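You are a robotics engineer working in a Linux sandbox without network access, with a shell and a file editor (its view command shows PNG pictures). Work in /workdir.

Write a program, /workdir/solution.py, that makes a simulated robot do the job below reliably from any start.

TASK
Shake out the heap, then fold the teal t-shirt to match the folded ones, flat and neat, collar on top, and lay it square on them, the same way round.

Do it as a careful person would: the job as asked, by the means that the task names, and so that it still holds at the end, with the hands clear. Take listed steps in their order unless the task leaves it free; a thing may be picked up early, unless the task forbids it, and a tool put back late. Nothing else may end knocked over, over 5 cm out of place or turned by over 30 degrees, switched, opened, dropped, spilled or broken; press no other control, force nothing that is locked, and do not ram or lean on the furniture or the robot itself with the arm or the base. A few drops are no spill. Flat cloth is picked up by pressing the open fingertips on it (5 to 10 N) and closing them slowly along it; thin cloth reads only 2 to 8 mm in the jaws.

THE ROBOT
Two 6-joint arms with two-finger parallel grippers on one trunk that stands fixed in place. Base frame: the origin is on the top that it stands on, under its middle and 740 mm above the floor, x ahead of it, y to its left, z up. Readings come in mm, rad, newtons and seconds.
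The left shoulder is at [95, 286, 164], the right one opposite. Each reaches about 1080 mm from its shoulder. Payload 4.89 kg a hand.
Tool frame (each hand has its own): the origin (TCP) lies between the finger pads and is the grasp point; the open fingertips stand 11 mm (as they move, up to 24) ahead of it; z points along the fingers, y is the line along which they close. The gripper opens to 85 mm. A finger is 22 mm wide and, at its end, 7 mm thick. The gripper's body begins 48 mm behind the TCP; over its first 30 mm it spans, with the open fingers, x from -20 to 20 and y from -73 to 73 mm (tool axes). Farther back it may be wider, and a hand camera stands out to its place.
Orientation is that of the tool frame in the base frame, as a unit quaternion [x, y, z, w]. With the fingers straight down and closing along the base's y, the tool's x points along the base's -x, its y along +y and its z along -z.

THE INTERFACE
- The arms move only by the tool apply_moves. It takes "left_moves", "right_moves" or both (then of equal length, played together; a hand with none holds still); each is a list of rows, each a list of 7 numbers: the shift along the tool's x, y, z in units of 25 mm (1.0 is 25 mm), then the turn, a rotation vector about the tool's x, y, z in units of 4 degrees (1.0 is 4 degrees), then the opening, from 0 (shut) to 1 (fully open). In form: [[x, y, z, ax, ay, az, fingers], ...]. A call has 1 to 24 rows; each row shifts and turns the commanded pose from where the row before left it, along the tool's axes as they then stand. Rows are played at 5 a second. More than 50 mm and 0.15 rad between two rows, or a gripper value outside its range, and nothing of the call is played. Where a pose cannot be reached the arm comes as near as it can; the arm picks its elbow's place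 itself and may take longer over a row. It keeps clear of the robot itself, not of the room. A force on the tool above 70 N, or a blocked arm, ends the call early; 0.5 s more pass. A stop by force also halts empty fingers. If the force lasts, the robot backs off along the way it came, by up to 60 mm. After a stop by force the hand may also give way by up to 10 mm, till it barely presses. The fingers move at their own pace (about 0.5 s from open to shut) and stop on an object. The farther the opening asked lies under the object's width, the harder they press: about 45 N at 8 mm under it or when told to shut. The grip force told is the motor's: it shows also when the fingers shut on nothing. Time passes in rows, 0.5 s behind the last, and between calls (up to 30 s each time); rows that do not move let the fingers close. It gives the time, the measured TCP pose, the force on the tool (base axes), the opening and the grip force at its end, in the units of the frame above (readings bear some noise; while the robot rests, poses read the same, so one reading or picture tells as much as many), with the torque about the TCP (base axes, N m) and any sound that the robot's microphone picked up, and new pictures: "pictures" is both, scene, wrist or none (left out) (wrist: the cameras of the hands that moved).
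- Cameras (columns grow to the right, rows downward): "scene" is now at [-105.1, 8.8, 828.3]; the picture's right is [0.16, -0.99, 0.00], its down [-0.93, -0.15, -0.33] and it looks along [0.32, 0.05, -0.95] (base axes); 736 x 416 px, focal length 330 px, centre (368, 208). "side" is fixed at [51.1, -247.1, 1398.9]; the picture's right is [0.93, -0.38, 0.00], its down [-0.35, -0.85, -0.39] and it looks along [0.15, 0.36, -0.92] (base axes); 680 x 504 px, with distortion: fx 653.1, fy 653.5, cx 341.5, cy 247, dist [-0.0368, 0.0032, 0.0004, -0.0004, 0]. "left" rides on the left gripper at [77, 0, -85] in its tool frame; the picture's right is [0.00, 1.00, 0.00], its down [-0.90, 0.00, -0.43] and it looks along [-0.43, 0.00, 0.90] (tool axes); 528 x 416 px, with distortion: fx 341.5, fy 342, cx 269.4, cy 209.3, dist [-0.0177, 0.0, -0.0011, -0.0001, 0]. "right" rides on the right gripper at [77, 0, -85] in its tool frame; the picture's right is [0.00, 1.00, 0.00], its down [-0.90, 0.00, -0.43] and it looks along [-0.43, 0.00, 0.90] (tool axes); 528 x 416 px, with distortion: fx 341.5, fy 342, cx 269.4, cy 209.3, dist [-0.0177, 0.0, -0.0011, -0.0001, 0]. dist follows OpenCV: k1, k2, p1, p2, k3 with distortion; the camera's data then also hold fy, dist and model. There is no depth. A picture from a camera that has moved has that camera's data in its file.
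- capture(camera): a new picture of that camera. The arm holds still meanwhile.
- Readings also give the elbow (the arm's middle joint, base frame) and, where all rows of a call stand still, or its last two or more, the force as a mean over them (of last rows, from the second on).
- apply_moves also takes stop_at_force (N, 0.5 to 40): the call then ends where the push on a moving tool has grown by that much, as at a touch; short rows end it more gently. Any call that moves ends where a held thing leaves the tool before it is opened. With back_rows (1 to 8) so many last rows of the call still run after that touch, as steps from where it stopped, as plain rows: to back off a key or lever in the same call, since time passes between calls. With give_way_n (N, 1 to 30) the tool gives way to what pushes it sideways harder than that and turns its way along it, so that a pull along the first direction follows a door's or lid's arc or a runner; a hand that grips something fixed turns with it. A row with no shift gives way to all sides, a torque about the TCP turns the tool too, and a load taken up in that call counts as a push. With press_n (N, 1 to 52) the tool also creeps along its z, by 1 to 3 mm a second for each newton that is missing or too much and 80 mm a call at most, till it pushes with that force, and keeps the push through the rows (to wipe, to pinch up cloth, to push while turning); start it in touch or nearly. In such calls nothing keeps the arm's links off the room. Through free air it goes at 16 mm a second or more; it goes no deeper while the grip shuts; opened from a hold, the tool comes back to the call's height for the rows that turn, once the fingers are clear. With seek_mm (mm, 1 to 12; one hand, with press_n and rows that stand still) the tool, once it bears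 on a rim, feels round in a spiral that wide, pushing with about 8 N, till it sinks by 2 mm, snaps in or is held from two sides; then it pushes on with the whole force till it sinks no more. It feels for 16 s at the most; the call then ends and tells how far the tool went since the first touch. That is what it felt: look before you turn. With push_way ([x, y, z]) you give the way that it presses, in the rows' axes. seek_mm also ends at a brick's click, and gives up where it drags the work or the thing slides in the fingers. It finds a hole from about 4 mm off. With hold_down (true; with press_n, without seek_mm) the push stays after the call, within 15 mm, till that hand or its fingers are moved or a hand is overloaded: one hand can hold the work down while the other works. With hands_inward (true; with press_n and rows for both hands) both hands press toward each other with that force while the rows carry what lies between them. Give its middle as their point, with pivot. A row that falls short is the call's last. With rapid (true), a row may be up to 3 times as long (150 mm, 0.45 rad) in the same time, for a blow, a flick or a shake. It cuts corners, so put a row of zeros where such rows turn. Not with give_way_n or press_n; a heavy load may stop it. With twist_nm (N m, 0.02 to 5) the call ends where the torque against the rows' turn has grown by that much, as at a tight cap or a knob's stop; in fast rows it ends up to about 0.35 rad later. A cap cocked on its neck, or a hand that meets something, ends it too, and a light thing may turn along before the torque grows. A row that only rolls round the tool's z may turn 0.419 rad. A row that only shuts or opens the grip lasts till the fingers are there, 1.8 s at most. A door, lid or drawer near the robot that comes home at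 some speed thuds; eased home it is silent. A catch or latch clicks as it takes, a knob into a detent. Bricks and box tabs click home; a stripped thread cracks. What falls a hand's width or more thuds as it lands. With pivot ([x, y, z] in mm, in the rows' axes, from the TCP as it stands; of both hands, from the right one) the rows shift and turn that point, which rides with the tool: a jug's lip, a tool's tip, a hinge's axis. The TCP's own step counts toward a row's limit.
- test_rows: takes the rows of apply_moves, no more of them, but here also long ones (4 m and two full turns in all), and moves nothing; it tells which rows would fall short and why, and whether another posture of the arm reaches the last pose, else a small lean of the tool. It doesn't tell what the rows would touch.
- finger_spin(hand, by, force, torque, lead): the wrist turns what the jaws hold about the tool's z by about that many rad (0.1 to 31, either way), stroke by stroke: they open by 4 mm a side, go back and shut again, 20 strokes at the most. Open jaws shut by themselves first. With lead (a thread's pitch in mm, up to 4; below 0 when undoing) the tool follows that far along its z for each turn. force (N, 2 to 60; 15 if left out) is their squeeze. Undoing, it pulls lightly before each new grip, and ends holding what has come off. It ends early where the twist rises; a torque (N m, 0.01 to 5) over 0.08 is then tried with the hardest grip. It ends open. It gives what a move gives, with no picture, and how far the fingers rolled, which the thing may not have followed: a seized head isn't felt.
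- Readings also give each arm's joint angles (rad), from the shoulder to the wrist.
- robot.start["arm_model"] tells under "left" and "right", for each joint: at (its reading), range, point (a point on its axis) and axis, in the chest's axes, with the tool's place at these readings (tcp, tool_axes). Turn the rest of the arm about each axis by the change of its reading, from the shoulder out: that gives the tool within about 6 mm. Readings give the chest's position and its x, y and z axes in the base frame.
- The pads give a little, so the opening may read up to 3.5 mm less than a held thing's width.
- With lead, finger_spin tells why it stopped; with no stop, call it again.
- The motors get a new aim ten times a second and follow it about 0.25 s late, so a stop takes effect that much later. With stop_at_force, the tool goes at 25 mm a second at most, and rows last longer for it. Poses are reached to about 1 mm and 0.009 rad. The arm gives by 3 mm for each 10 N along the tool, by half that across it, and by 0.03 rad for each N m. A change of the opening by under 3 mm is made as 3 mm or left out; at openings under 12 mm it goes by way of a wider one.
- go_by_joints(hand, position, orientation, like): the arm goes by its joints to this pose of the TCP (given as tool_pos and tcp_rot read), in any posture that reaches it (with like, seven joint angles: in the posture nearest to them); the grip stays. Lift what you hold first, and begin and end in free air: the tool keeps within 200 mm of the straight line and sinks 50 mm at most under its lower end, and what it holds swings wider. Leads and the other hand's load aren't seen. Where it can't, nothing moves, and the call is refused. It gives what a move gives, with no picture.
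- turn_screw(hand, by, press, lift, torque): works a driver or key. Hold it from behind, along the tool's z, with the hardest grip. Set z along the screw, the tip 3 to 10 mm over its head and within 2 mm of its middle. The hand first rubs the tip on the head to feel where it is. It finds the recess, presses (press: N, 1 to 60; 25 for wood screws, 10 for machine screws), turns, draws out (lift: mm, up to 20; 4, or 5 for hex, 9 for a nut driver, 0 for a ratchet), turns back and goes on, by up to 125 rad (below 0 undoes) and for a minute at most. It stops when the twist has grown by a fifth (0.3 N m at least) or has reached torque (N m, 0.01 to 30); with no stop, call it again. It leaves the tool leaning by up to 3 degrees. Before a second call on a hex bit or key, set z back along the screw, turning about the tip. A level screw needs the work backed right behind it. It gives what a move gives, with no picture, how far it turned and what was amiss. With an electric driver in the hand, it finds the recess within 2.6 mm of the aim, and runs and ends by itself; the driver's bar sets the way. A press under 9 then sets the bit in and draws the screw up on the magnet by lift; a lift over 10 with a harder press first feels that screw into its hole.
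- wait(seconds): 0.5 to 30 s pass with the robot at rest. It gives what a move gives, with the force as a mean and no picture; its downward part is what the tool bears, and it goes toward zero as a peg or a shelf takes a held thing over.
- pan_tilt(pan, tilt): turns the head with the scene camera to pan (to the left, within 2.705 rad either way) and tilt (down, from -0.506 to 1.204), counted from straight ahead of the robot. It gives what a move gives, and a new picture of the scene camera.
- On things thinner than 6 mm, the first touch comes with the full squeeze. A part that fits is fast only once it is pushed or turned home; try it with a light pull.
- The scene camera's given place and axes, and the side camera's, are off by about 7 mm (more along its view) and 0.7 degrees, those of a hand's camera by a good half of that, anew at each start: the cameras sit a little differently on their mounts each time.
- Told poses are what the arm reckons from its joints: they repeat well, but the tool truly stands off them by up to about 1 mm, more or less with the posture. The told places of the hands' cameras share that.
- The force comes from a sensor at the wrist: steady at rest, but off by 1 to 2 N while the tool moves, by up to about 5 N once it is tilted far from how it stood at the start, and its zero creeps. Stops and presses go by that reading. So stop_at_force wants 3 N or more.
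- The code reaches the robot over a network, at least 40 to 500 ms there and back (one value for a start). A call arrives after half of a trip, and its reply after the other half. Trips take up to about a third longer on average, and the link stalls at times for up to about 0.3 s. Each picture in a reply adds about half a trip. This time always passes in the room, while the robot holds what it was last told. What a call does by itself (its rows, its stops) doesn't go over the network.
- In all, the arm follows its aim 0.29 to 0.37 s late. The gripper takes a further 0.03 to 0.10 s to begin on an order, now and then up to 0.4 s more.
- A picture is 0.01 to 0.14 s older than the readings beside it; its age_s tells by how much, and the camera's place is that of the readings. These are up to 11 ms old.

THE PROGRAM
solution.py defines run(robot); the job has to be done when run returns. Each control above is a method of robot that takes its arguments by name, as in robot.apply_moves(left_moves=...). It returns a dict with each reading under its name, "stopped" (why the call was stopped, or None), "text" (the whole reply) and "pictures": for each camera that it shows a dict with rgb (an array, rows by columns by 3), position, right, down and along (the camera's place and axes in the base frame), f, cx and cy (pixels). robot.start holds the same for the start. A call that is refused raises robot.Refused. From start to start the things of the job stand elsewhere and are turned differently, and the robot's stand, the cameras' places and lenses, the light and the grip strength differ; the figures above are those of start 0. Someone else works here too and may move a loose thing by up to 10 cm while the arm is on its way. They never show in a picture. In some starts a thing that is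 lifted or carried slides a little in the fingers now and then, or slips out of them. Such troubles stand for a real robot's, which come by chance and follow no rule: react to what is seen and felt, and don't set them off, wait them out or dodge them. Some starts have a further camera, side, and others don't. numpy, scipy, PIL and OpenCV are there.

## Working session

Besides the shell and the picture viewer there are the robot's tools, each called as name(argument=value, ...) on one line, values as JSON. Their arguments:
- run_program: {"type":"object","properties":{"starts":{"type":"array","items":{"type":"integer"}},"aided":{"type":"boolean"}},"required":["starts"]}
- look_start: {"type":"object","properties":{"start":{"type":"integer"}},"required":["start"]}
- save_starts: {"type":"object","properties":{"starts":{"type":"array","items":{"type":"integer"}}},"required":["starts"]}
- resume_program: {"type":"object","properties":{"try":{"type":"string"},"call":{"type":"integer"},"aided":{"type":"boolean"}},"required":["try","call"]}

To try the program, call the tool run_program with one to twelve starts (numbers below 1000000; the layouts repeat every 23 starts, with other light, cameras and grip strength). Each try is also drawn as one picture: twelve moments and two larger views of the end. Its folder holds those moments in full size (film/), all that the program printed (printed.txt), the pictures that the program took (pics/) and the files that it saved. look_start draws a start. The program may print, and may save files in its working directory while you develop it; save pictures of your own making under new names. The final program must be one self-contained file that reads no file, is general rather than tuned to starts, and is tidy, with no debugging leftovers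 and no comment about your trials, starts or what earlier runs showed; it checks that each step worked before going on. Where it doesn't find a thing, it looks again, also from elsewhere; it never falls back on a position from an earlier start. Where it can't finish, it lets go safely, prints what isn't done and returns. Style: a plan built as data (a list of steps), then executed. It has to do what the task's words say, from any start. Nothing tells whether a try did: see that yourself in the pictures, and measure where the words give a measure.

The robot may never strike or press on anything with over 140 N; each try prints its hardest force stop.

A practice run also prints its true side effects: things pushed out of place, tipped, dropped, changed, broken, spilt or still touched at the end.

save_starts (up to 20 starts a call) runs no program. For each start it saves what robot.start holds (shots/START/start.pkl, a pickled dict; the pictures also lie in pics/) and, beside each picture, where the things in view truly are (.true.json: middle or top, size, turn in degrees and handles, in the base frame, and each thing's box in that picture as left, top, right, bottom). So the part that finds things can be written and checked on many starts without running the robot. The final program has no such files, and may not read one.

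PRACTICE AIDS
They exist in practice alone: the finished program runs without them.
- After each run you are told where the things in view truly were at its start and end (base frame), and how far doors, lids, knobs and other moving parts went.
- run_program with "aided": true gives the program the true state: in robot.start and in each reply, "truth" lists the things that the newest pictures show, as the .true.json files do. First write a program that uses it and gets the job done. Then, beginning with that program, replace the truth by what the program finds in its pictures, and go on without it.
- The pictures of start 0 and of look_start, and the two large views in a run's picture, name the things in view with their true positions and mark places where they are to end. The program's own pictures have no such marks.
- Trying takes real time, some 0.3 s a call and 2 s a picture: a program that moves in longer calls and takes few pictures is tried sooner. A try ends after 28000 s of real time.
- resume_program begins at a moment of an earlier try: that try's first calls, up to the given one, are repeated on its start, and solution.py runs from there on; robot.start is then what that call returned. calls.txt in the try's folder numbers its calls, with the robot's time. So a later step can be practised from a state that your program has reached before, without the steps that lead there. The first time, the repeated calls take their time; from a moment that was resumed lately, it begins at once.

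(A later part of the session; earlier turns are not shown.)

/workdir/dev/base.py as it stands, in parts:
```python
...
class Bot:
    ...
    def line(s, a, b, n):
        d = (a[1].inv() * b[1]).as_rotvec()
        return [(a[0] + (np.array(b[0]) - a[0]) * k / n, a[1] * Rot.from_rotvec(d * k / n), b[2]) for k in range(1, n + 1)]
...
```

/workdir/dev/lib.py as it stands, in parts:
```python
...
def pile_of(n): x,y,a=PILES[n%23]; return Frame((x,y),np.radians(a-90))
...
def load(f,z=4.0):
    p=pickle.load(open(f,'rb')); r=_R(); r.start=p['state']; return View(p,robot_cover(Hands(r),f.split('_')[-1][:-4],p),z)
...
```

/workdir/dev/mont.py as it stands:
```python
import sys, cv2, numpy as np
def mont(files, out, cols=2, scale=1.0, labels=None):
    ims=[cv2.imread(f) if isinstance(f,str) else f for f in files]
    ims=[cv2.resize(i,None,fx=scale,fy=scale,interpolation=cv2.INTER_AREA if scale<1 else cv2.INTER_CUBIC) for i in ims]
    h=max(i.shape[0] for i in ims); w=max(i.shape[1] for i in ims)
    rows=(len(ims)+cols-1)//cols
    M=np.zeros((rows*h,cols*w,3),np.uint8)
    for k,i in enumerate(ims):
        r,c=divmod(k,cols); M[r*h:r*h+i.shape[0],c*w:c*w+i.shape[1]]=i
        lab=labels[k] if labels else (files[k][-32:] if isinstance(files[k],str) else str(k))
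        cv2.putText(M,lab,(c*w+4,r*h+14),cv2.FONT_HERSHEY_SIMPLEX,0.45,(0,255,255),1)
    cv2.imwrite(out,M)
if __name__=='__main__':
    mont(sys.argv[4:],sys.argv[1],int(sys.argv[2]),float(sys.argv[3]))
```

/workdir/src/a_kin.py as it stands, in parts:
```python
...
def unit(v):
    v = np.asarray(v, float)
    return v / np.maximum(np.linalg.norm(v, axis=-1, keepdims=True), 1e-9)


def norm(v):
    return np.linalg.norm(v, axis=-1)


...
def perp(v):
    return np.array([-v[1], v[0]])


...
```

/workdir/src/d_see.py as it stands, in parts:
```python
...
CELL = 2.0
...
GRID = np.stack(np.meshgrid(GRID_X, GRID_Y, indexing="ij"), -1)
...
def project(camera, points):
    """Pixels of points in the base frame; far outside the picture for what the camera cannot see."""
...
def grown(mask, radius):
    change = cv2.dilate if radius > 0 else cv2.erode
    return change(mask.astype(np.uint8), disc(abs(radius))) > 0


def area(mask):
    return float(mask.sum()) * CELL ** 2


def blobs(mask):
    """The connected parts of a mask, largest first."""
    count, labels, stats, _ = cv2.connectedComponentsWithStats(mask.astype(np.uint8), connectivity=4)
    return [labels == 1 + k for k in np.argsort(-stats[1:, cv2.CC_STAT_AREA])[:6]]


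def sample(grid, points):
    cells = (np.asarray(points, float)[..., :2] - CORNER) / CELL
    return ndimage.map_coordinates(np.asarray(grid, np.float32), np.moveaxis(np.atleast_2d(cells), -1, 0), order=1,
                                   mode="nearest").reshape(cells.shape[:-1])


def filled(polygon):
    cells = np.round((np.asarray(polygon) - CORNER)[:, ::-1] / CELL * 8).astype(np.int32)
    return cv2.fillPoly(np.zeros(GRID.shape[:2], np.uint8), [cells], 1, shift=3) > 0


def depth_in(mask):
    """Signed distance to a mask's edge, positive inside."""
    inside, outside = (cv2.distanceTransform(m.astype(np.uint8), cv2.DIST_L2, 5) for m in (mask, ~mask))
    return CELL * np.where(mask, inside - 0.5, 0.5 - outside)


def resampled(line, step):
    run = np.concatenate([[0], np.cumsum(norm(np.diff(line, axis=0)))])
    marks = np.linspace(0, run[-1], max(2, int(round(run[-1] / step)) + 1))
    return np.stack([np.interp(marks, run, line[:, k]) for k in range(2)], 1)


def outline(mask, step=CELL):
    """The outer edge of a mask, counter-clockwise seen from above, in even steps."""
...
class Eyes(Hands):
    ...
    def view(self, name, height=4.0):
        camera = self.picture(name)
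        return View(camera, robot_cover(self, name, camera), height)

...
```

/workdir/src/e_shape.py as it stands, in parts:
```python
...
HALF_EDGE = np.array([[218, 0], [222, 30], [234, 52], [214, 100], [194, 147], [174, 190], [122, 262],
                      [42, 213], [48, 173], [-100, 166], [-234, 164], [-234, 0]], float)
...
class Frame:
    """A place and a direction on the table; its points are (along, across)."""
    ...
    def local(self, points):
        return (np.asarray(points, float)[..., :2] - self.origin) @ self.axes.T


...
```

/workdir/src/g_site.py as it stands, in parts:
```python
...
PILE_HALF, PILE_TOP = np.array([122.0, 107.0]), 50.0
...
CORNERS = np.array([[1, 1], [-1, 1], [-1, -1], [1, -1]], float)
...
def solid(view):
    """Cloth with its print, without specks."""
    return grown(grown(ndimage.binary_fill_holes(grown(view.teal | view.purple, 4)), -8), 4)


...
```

View /workdir/dev/b.png

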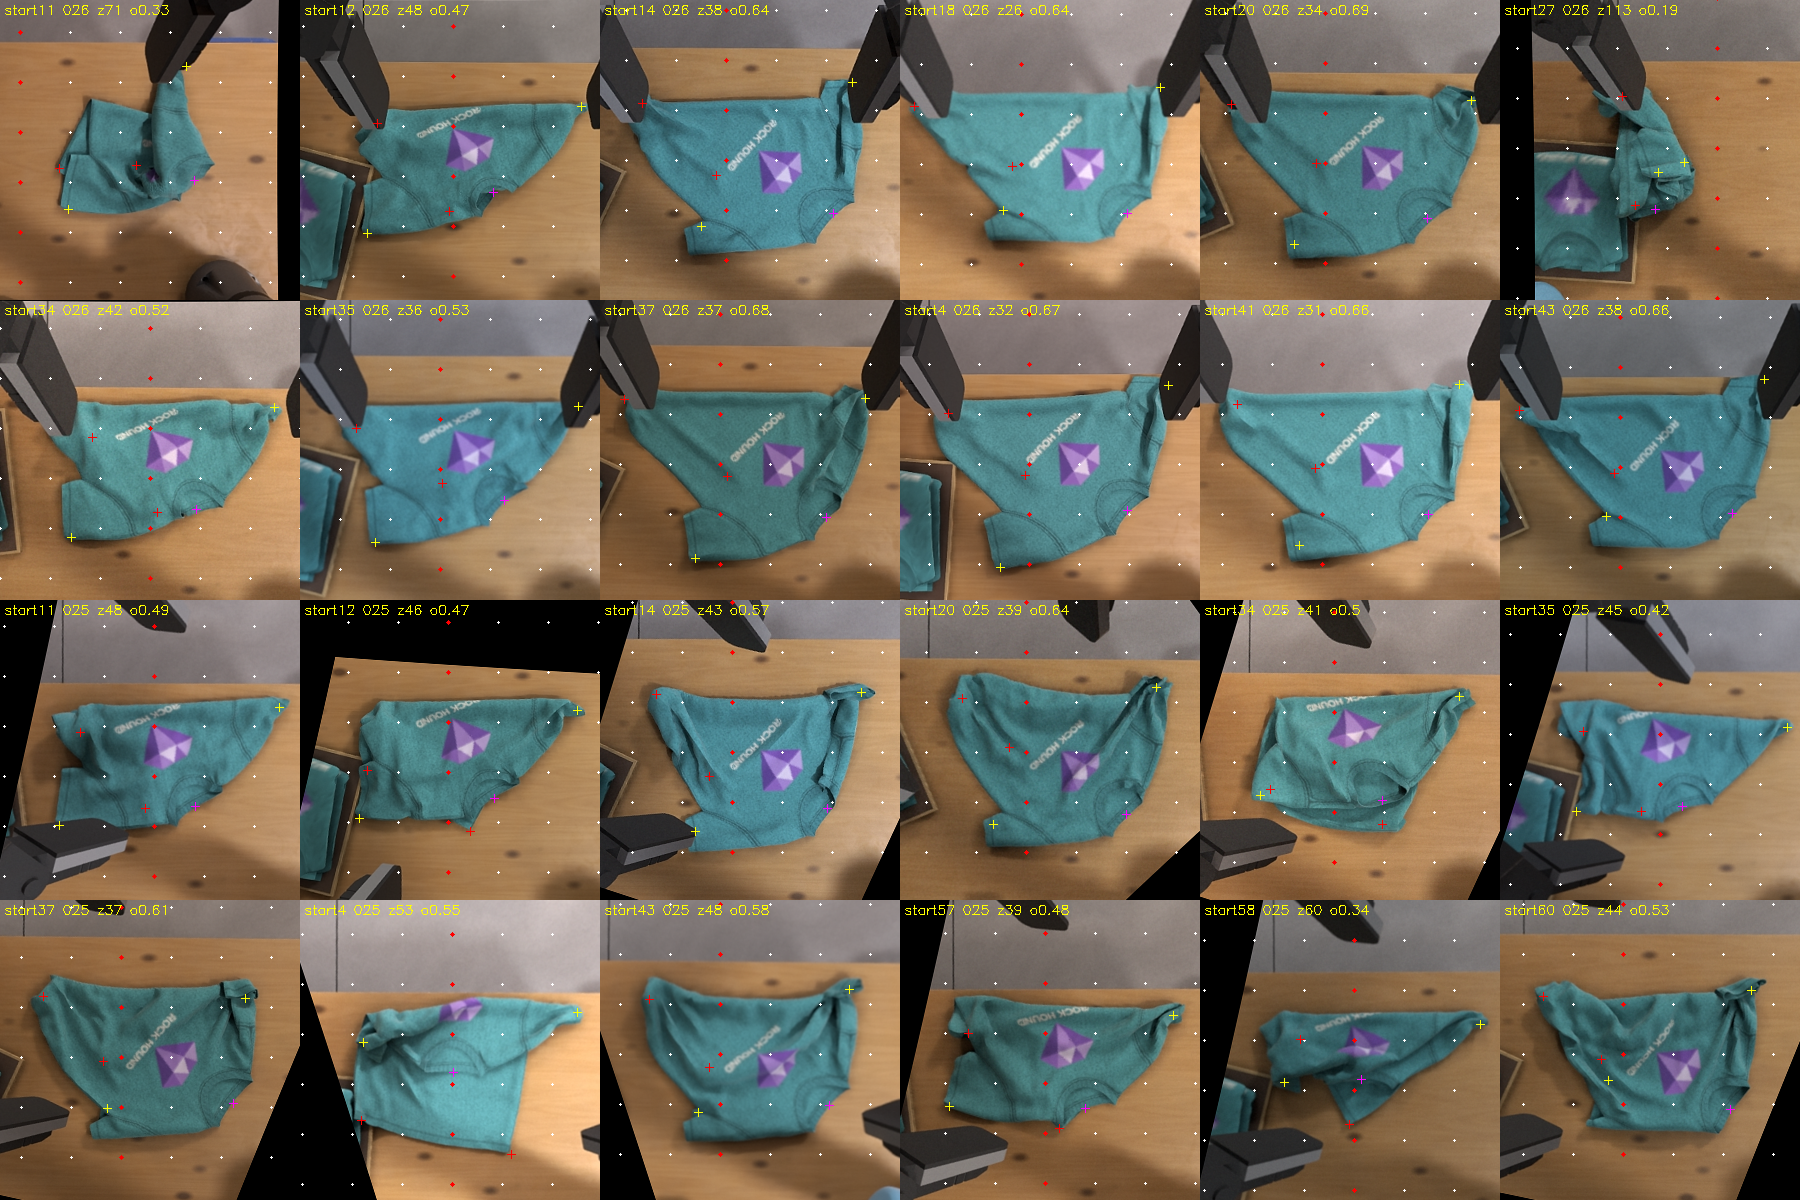

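View /workdir/dev/a.png

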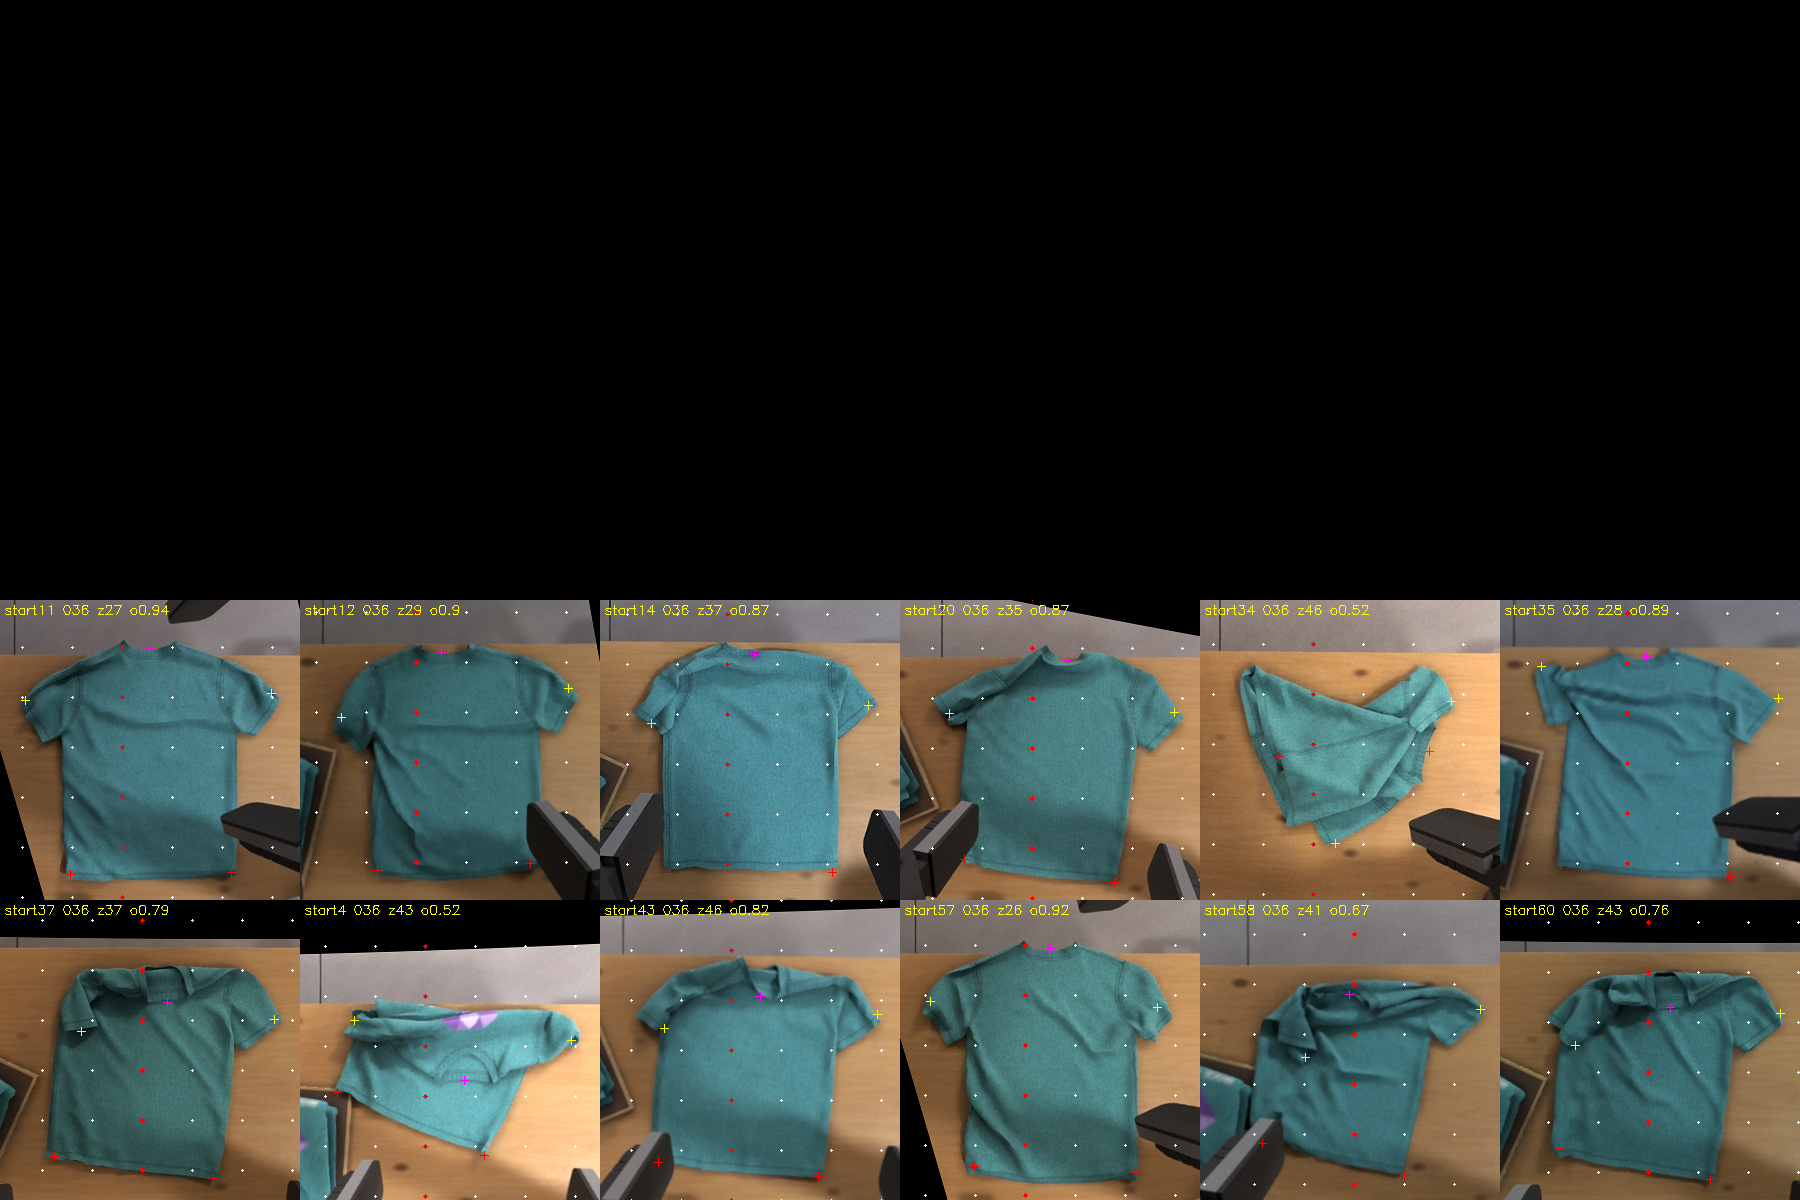

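```bash
cd /workdir && cat > dev/t2.py <<'EOF'
exec(open('/workdir/dev/lib.py').read())
def truth_of(f):
    T=pickle.load(open(f,'rb'))['state'].get('truth') or []
    return [t for t in (T if isinstance(T,list) else T['things']) if t['name']=='teal t-shirt'][0]
NECK_ARC=np.arange(-150,151,6.0)
def top_model():
    half=resampled(HALF_EDGE[:7],1.0); pts=half[np.abs(NECK_ARC).astype(int)]
    return pts*np.c_[np.ones(len(pts)),np.where(NECK_ARC<0,-1,1)]
def necks(line, mark):
    model=top_model(); w=np.where(np.abs(NECK_ARC)<=85,1.0,0.12); w/=w.sum()
    n=len(line); idx=(np.arange(n)[:,None]+np.round(NECK_ARC/CELL).astype(int))%n
    P=line[idx]@[1,1j]; M=model@[1,1j]; pc=P@w; mc=M@w
    rot=((P-pc[:,None])*np.conj(M-mc))@w; rot/=abs(rot)
    res=np.sqrt((abs(P-pc[:,None]-rot[:,None]*(M-mc))**2)@w)
    org=pc-rot*mc
    at_=lambda s: (line[(np.arange(n)+int(round(s/CELL)))%n]@[1,1j]-org)/rot
    dip=np.minimum(np.max([at_(s).real for s in range(38,70,4)],0),np.max([at_(-s).real for s in range(38,70,4)],0))-np.mean([at_(s).real for s in (-14,0,14)],0)
    gem=abs(org+75*rot-mark@[1,1j]) if mark is not None else np.zeros(n)
    return res,dip,gem,org,rot
fs=[]
for run in ('008','009','010','011','012'):
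    for d in sorted(glob.glob(f'/workdir/runs/{run}_*')):
        fs+=sorted(glob.glob(d+'/p[0-9]*_left.pkl')+glob.glob(d+'/p[0-9]*_right.pkl'))[:2]
for f in fs:
    try: t=truth_of(f)
    except Exception: continue
    v=load(f); c=np.array(t['centre'][:2]); n=int(f.split('start')[1].split('/')[0]); G=pile_of(n)
    m=solid(v)&~filled(G(CORNERS*(PILE_HALF+35)))
    if not m.any(): continue
    m=blobs(m)[0]; L=outline(m); pm=v.purple&m
    mark=GRID[pm].mean(0) if area(pm)>1200 else None
    res,dip,gem,org,rot=necks(L,mark); N=np.array(t['neck'][:2]); d=norm(L-N)
    cost=res+0.5*np.maximum(0,11-dip)+np.maximum(0,gem-20)/8
    i=np.argmin(cost); far=norm(L-L[i])>60; j=np.argmin(np.where(far,cost,99))
    print(f[14:-4].ljust(28),'open',t['lies_open'],'A %6.0f gem %5.0f'%(area(m),area(pm)),'| err %4.0f (edge %3.0f) cost %.1f res %.1f dip %.0f gem %.0f | 2nd %.1f'%(d[i],d.min(),cost[i],res[i],dip[i],gem[i],cost[j]))
EOF
python3 dev/t2.py
```

```text
008_start11/p041_right       open 0.63 A 113792 gem   384 | err  168 (edge  81) cost 10.5 res 9.9 dip 10 gem 0 | 2nd 10.8
008_start12/p041_right       open 0.67 A 121068 gem   352 | err   80 (edge  76) cost 9.8 res 6.4 dip 4 gem 0 | 2nd 10.9
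008_start14/p041_right       open 0.65 A 117640 gem   332 | err  196 (edge  65) cost 8.0 res 5.0 dip 5 gem 0 | 2nd 9.8
008_start18/p041_right       open 0.62 A 111476 gem   148 | err  145 (edge  68) cost 9.5 res 9.1 dip 10 gem 0 | 2nd 11.4
008_start20/p041_right       open 0.67 A 122700 gem  1624 | err  163 (edge  66) cost 9.3 res 7.6 dip 9 gem 25 | 2nd 13.5
008_start4/p041_right        open 0.62 A 111688 gem   264 | err  174 (edge  79) cost 8.8 res 4.8 dip 3 gem 0 | 2nd 9.6
009_start11/p026_right       open 0.33 A  56768 gem   284 | err  103 (edge   1) cost 12.4 res 9.5 dip 5 gem 0 | 2nd 13.8
009_start12/p026_right       open 0.47 A  78600 gem  4296 | err    4 (edge   1) cost 6.7 res 5.2 dip 16 gem 32 | 2nd 19.4
009_start14/p026_right       open 0.64 A 110808 gem  4888 | err   11 (edge   4) cost 8.8 res 6.8 dip 7 gem 8 | 2nd 11.2
009_start18/p026_right       open 0.64 A 108888 gem  4568 | err    3 (edge   3) cost 7.2 res 5.8 dip 8 gem 16 | 2nd 12.8
009_start20/p026_right       open 0.69 A 117204 gem  4592 | err    6 (edge   6) cost 7.9 res 5.6 dip 6 gem 1 | 2nd 12.4
009_start27/p026_right       open 0.19 A  18264 gem     0 | err  145 (edge   7) cost 11.0 res 7.7 dip 4 gem 0 | 2nd 17.2
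009_start34/p026_right       open 0.52 A  91092 gem  4196 | err   32 (edge   5) cost 9.1 res 5.3 dip 3 gem 20 | 2nd 16.1
009_start35/p026_right       open 0.53 A  88668 gem  4560 | err    4 (edge   1) cost 8.0 res 4.6 dip 6 gem 27 | 2nd 16.9
009_start37/p026_right       open 0.68 A 116136 gem  4472 | err    2 (edge   1) cost 12.1 res 7.4 dip 2 gem 21 | 2nd 12.9
009_start4/p026_right        open 0.67 A 112704 gem  4520 | err    3 (edge   2) cost 8.0 res 5.8 dip 7 gem 9 | 2nd 12.5
009_start41/p026_right       open 0.66 A 119508 gem  4932 | err    4 (edge   3) cost 6.0 res 5.0 dip 9 gem 4 | 2nd 11.8
009_start43/p026_right       open 0.66 A 110480 gem  4520 | err    3 (edge   1) cost 7.0 res 5.0 dip 7 gem 12 | 2nd 15.6
010_start37/p002_right       open 0.94 A 155368 gem     0 | err   10 (edge  10) cost 1.5 res 1.5 dip 13 gem 0 | 2nd 7.6
011_start20/p002_right       open 0.92 A 152296 gem     0 | err   23 (edge  23) cost 4.3 res 3.7 dip 10 gem 0 | 2nd 9.9
012_start11/p025_left        open 0.49 A  84856 gem  4876 | err    5 (edge   2) cost 9.5 res 5.3 dip 3 gem 18 | 2nd 15.3
012_start11/p036_left        open 0.94 A 168572 gem     0 | err    8 (edge   8) cost 1.1 res 1.1 dip 15 gem 0 | 2nd 10.9
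012_start12/p025_right       open 0.47 A  80424 gem  4512 | err    5 (edge   4) cost 8.4 res 6.3 dip 9 gem 28 | 2nd 14.5
012_start12/p036_left        open 0.9 A 157676 gem     0 | err    9 (edge   5) cost 3.5 res 3.5 dip 15 gem 0 | 2nd 11.6
012_start14/p025_right       open 0.57 A 101548 gem  4848 | err  236 (edge   6) cost 13.6 res 9.6 dip 3 gem 17 | 2nd 14.2
012_start14/p036_right       open 0.87 A 160204 gem     0 | err    5 (edge   4) cost 8.2 res 4.7 dip 4 gem 0 | 2nd 11.2
012_start20/p025_right       open 0.64 A 115480 gem  3556 | err    2 (edge   2) cost 13.7 res 8.8 dip 1 gem 15 | 2nd 15.1
012_start20/p036_left        open 0.87 A 151904 gem     0 | err  114 (edge   8) cost 8.5 res 5.8 dip 6 gem 0 | 2nd 9.3
012_start34/p025_right       open 0.5 A  91892 gem  3796 | err   89 (edge  51) cost 11.1 res 6.9 dip 6 gem 33 | 2nd 16.8
012_start34/p036_right       open 0.52 A  94772 gem     0 | err   24 (edge   7) cost 8.7 res 7.0 dip 8 gem 0 | 2nd 11.3
012_start35/p025_right       open 0.42 A  69940 gem  4668 | err    2 (edge   1) cost 5.8 res 4.1 dip 8 gem 12 | 2nd 14.3
012_start35/p036_right       open 0.89 A 154536 gem     0 | err    8 (edge   8) cost 1.6 res 1.6 dip 14 gem 0 | 2nd 6.5
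012_start37/p025_right       open 0.61 A 111404 gem  4464 | err    7 (edge   4) cost 11.4 res 7.9 dip 4 gem 15 | 2nd 13.6
012_start37/p036_left        open 0.79 A 151172 gem     0 | err   90 (edge  72) cost 10.3 res 5.9 dip 2 gem 0 | 2nd 11.5
012_start4/p025_left         open 0.55 A  89820 gem  2252 | err  157 (edge 133) cost 15.9 res 15.0 dip 17 gem 27 | 2nd 25.6
012_start4/p036_left         open 0.52 A  91188 gem  1540 | err  126 (edge 104) cost 12.5 res 12.1 dip 19 gem 23 | 2nd 21.5
012_start43/p025_left        open 0.58 A 104608 gem  3560 | err    2 (edge   1) cost 9.6 res 7.1 dip 6 gem 21 | 2nd 13.5
012_start43/p036_left        open 0.82 A 147632 gem     0 | err   53 (edge  52) cost 5.3 res 4.9 dip 10 gem 0 | 2nd 9.7
012_start57/p025_left        open 0.48 A  88752 gem  4552 | err    4 (edge   1) cost 3.2 res 3.2 dip 14 gem 14 | 2nd 13.4
012_start57/p036_left        open 0.92 A 169616 gem     0 | err    6 (edge   6) cost 1.4 res 1.4 dip 15 gem 0 | 2nd 7.8
012_start58/p025_left        open 0.34 A  58064 gem  3292 | err   90 (edge  62) cost 11.4 res 7.0 dip 7 gem 41 | 2nd 19.4
012_start58/p036_left        open 0.67 A 112164 gem     0 | err  269 (edge  24) cost 9.5 res 9.5 dip 21 gem 0 | 2nd 10.1
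012_start60/p025_right       open 0.53 A 101864 gem  4756 | err  127 (edge   4) cost 13.6 res 6.5 dip -0 gem 31 | 2nd 14.1
012_start60/p036_left        open 0.76 A 143180 gem     0 | err  230 (edge  70) cost 10.1 res 8.6 dip 8 gem 0 | 2nd 10.4
```

```bash
cd /workdir && cat > dev/t3.py <<'EOF'
exec(open('/workdir/dev/lib.py').read())
ims=[]
for f in ['009_start41/p026_right','012_start57/p025_left','012_start35/p025_right','012_start60/p025_right']:
    v=load('/workdir/runs/'+f+'.pkl',10); m=blobs(solid(v))[0]; c=GRID[blobs(grown(v.purple&m,4))[0]].mean(0)
    p=v.camera; g=np.stack(np.meshgrid(c[0]+np.arange(200,-200,-1.),c[1]+np.arange(200,-200,-1.),indexing='ij'),-1)
    ims.append(cv2.remap(p['rgb'],project(p,np.dstack([g,np.full(g.shape[:2],10.)])).astype(np.float32),None,cv2.INTER_CUBIC)[...,::-1].copy())
for n in (0,1,5,22):
    f=sorted(glob.glob(f'/workdir/runs/014_start{n}/p*_left.pkl')+glob.glob(f'/workdir/runs/014_start{n}/p*_right.pkl'))[0]
    p=pickle.load(open(f,'rb')); G=pile_of(n); g=G(np.stack(np.meshgrid(np.arange(-200,200,1.),np.arange(-200,200,1.),indexing='ij'),-1))
    ims.append(cv2.remap(p['rgb'],project(p,np.dstack([g,np.full(g.shape[:2],50.)])).astype(np.float32),None,cv2.INTER_CUBIC)[...,::-1].copy())
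mont(ims,'/workdir/dev/a.png',4,1,['']*8)
EOF
python3 dev/t3.py
```

```text
(no output)
```

View /workdir/dev/a.png

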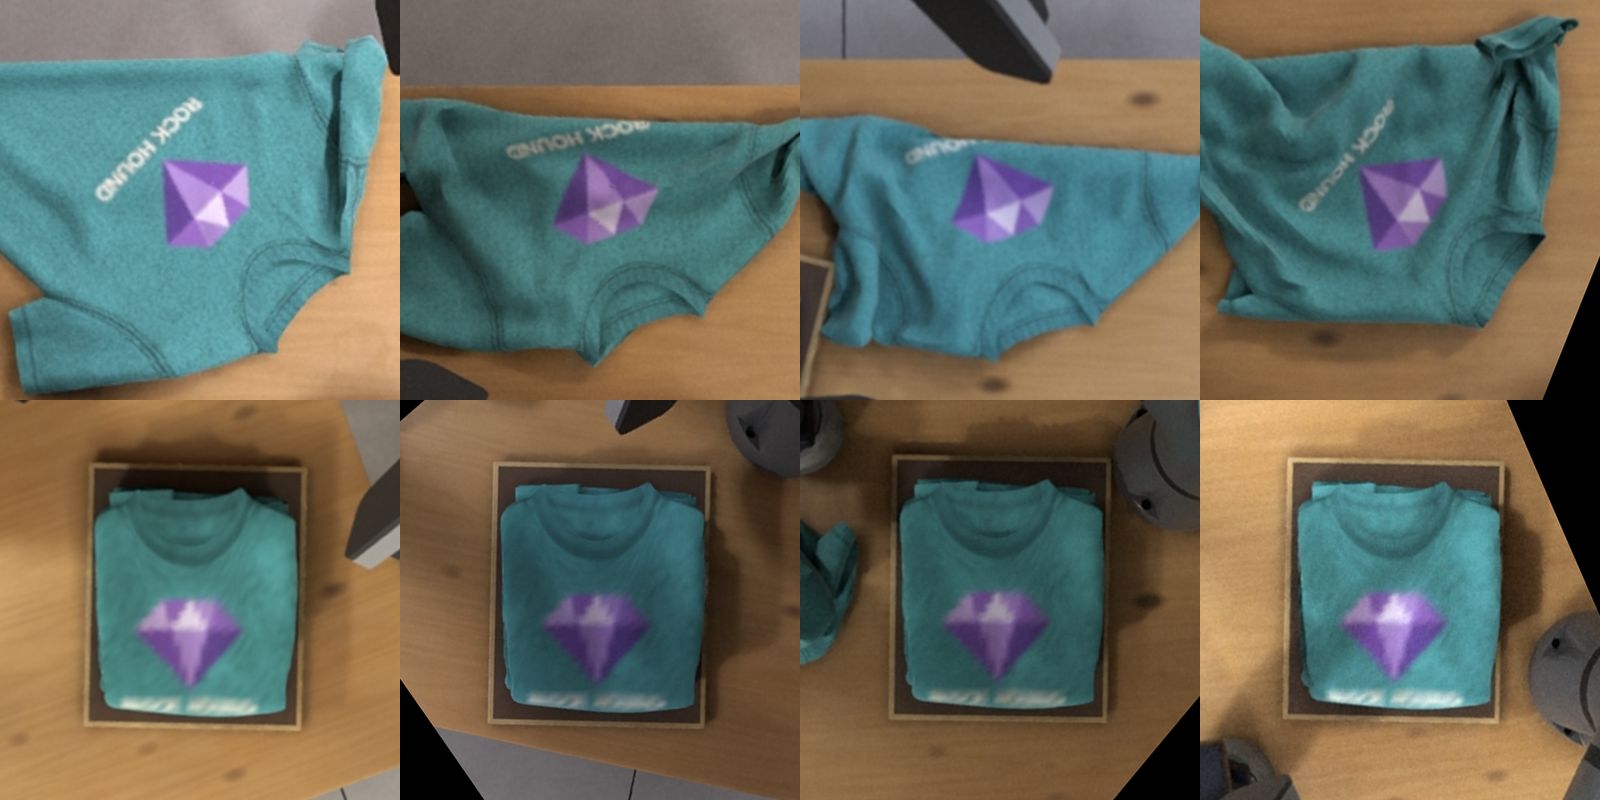

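```bash
cd /workdir && cat > src/h_cloth.py <<'EOF'


# ---------------------------------------------------------------- reading the shirt

# The print as (along, across) from the gem's middle, which lies GEM_AT up from the shirt's middle.
GEM = np.array([[37, 33], [6, 52], [-52, 0], [6, -52], [37, -33]], float)
LETTERS = np.stack(np.meshgrid([-72.0, -68.0, -64.0], np.arange(-68.0, 69.0, 4)), -1).reshape(-1, 2)
GEM_AT = 89.0


def find_print(view, cloth):
    """The shirt's frame as its print tells it, or None where no whole gem shows."""
    ink = grown(cloth, -3) & view.seen & ~view.teal
    gems = [blob for blob in blobs(grown(grown(ink, -8), 8)) if area(blob & view.purple) > 1500]
    if not gems or not 3500 < area(gems[0]) < 9000:
        return None
    middle, depth, letters = GRID[gems[0]].mean(0), depth_in(gems[0]), ink & ~grown(gems[0], 4)
    edge = resampled(np.vstack([GEM, GEM[:1]]), 5)
    frames = [Frame(middle, angle) for angle in np.radians(np.arange(0, 360, 3))]
    best = min(frames, key=lambda frame: np.abs(sample(depth, frame(edge))).mean() - 8 * sample(letters, frame(LETTERS)).mean())
    return Frame(best([-GEM_AT, 0]), best.angle)


def bends(line, reach=14.0):
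    """How sharply an outline turns at each of its points; corners that stand out count above 0."""
    step = int(reach / CELL)
    ahead, behind = (np.roll(line, -step, 0) - line) @ [1, 1j], (line - np.roll(line, step, 0)) @ [1, 1j]
    return np.angle(ahead / behind)


def find_neck(line, printed=None):
    """The index of the neck's middle on an outline, and how sure that is (above 0: fairly)."""
    bend, best = bends(line), (-np.inf, 0)
    wide, index = np.abs(bends(line, 30.0)), np.arange(len(line))
    for half in (np.arange(44, 66, 2) / CELL).astype(int):
        ends = np.minimum([np.roll(bend, half), np.roll(bend, -half)], 1.1)
        first, second = np.roll(line, half, 0), np.roll(line, -half, 0)
        dip = ((line - first) * perp(unit(second - first).T).T).sum(1)
        shoulders = np.mean([np.roll(wide, side * (half + k)) for side in (-1, 1) for k in (20, 30)], 0)
        score = (0.7 * ends.min(0) + 0.3 * ends.mean(0) + np.minimum(dip, 12) / 40 - np.maximum(0, dip - 26) / 20
                 - 0.6 * shoulders - np.abs(norm(second - first) - 106) / 80 - 0.4)
        if printed is not None:
            off = np.maximum(norm(first - printed([234, -52])), norm(second - printed([234, 52])))
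            score += 0.5 - np.maximum(0, off - 25) / 50
        best = max(best, (score.max(), int(index[np.argmax(score)])))
    return best[1], best[0]
EOF
cat > dev/t2.py <<'EOF'
exec(open('/workdir/dev/lib.py').read())
def truth_of(f):
    T=pickle.load(open(f,'rb'))['state'].get('truth') or []
    return [t for t in (T if isinstance(T,list) else T['things']) if t['name']=='teal t-shirt'][0]
fs=[]
for run in ('008','009','010','011','012'):
    for d in sorted(glob.glob(f'/workdir/runs/{run}_*')):
        fs+=sorted(glob.glob(d+'/p[0-9]*_left.pkl')+glob.glob(d+'/p[0-9]*_right.pkl'))[:2]
for f in fs:
    try: t=truth_of(f)
    except Exception: continue
    v=load(f); c=np.array(t['centre'][:2]); n=int(f.split('start')[1].split('/')[0]); G=pile_of(n)
    m=solid(v)&~filled(G(CORNERS*(PILE_HALF+35)))
    if not m.any(): continue
    m=blobs(m)[0]; L=outline(m); U=find_print(v,m)
    N=np.array(t['neck'][:2]); d=norm(L-N); i,s=find_neck(L,U); i2,s2=find_neck(L)
    print(f[14:-4].ljust(24),'| (edge %3.0f) err %4.0f sure %5.2f | blind %4.0f %5.2f'%(d.min(),d[i],s,d[i2],s2), None if U is None else np.round(U.local(N)))
EOF
python3 dev/t2.py
```

```text
008_start11/p041_right   | (edge  81) err  165 sure -0.01 | blind  165 -0.01 None
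008_start12/p041_right   | (edge  76) err  163 sure  0.09 | blind  163  0.09 None
008_start14/p041_right   | (edge  65) err  183 sure -0.03 | blind  183 -0.03 None
008_start18/p041_right   | (edge  68) err  159 sure  0.09 | blind  159  0.09 None
008_start20/p041_right   | (edge  66) err  165 sure -0.03 | blind  165 -0.03 None
008_start4/p041_right    | (edge  79) err  244 sure -0.06 | blind  244 -0.06 None
009_start11/p026_right   | (edge   1) err  263 sure  0.29 | blind  263  0.29 None
009_start12/p026_right   | (edge   1) err    5 sure  0.80 | blind  264  0.42 [190.   6.]
009_start14/p026_right   | (edge   4) err   11 sure  1.20 | blind   11  0.70 [227.  16.]
009_start18/p026_right   | (edge   3) err    4 sure  0.98 | blind  414  0.72 [221.  -0.]
009_start20/p026_right   | (edge   6) err    7 sure  1.11 | blind    7  0.61 [229.   2.]
009_start27/p026_right   | (edge   7) err  214 sure  0.66 | blind  214  0.66 None
009_start34/p026_right   | (edge   5) err   17 sure  0.24 | blind  286  0.80 [220.  -0.]
009_start35/p026_right   | (edge   1) err    8 sure  0.73 | blind  321  0.42 [209.  19.]
009_start37/p026_right   | (edge   1) err   10 sure  0.41 | blind  417  0.69 [229.  -6.]
009_start4/p026_right    | (edge   2) err    2 sure  0.84 | blind  388  0.38 [229.   2.]
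009_start41/p026_right   | (edge   3) err    4 sure  1.22 | blind    4  0.72 [230.  -4.]
009_start43/p026_right   | (edge   1) err    1 sure  1.09 | blind  215  0.75 [224.   4.]
010_start37/p002_right   | (edge  10) err   10 sure  0.68 | blind   10  0.68 None
011_start20/p002_right   | (edge  23) err  264 sure  0.41 | blind  264  0.41 None
012_start11/p025_left    | (edge   2) err    4 sure  0.75 | blind    4  0.25 [224.   6.]
012_start11/p036_left    | (edge   8) err    8 sure  0.65 | blind    8  0.65 None
012_start12/p025_right   | (edge   4) err   10 sure  0.52 | blind   10  0.18 [218.  15.]
012_start12/p036_left    | (edge   5) err    8 sure  0.54 | blind    8  0.54 None
012_start14/p025_right   | (edge   6) err   10 sure  0.07 | blind  277  0.04 [213.   9.]
012_start14/p036_right   | (edge   4) err  244 sure -0.01 | blind  244 -0.01 None
012_start20/p025_right   | (edge   2) err    6 sure  0.45 | blind    6 -0.05 [224.   5.]
012_start20/p036_left    | (edge   8) err   13 sure  0.39 | blind   13  0.39 None
012_start34/p025_right   | (edge  51) err   60 sure -0.89 | blind  209 -0.05 [245.   5.]
012_start34/p036_right   | (edge   7) err  274 sure  0.59 | blind  274  0.59 None
012_start35/p025_right   | (edge   1) err    2 sure  0.98 | blind  202  0.64 [226.  -5.]
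012_start35/p036_right   | (edge   8) err    8 sure  0.50 | blind    8  0.50 None
012_start37/p025_right   | (edge   4) err    6 sure  0.86 | blind    6  0.36 [231.   8.]
012_start37/p036_left    | (edge  72) err  202 sure  0.07 | blind  202  0.07 None
012_start4/p025_left     | (edge 133) err  227 sure  0.02 | blind  227  0.02 None
012_start4/p036_left     | (edge 104) err  240 sure  0.40 | blind  240  0.40 None
012_start43/p025_left    | (edge   1) err    2 sure  1.02 | blind    2  0.52 [222.   8.]
012_start43/p036_left    | (edge  52) err  320 sure  0.75 | blind  320  0.75 None
012_start57/p025_left    | (edge   1) err    1 sure  1.14 | blind    1  0.65 [218.  14.]
012_start57/p036_left    | (edge   6) err    6 sure  0.78 | blind    6  0.78 None
012_start58/p025_left    | (edge  62) err   66 sure -0.23 | blind  227 -0.15 [160. -24.]
012_start58/p036_left    | (edge  24) err  272 sure  0.67 | blind  272  0.67 None
012_start60/p025_right   | (edge   4) err    4 sure  0.81 | blind    4  0.31 [221.   4.]
012_start60/p036_left    | (edge  70) err  228 sure  0.71 | blind  228  0.71 None
```

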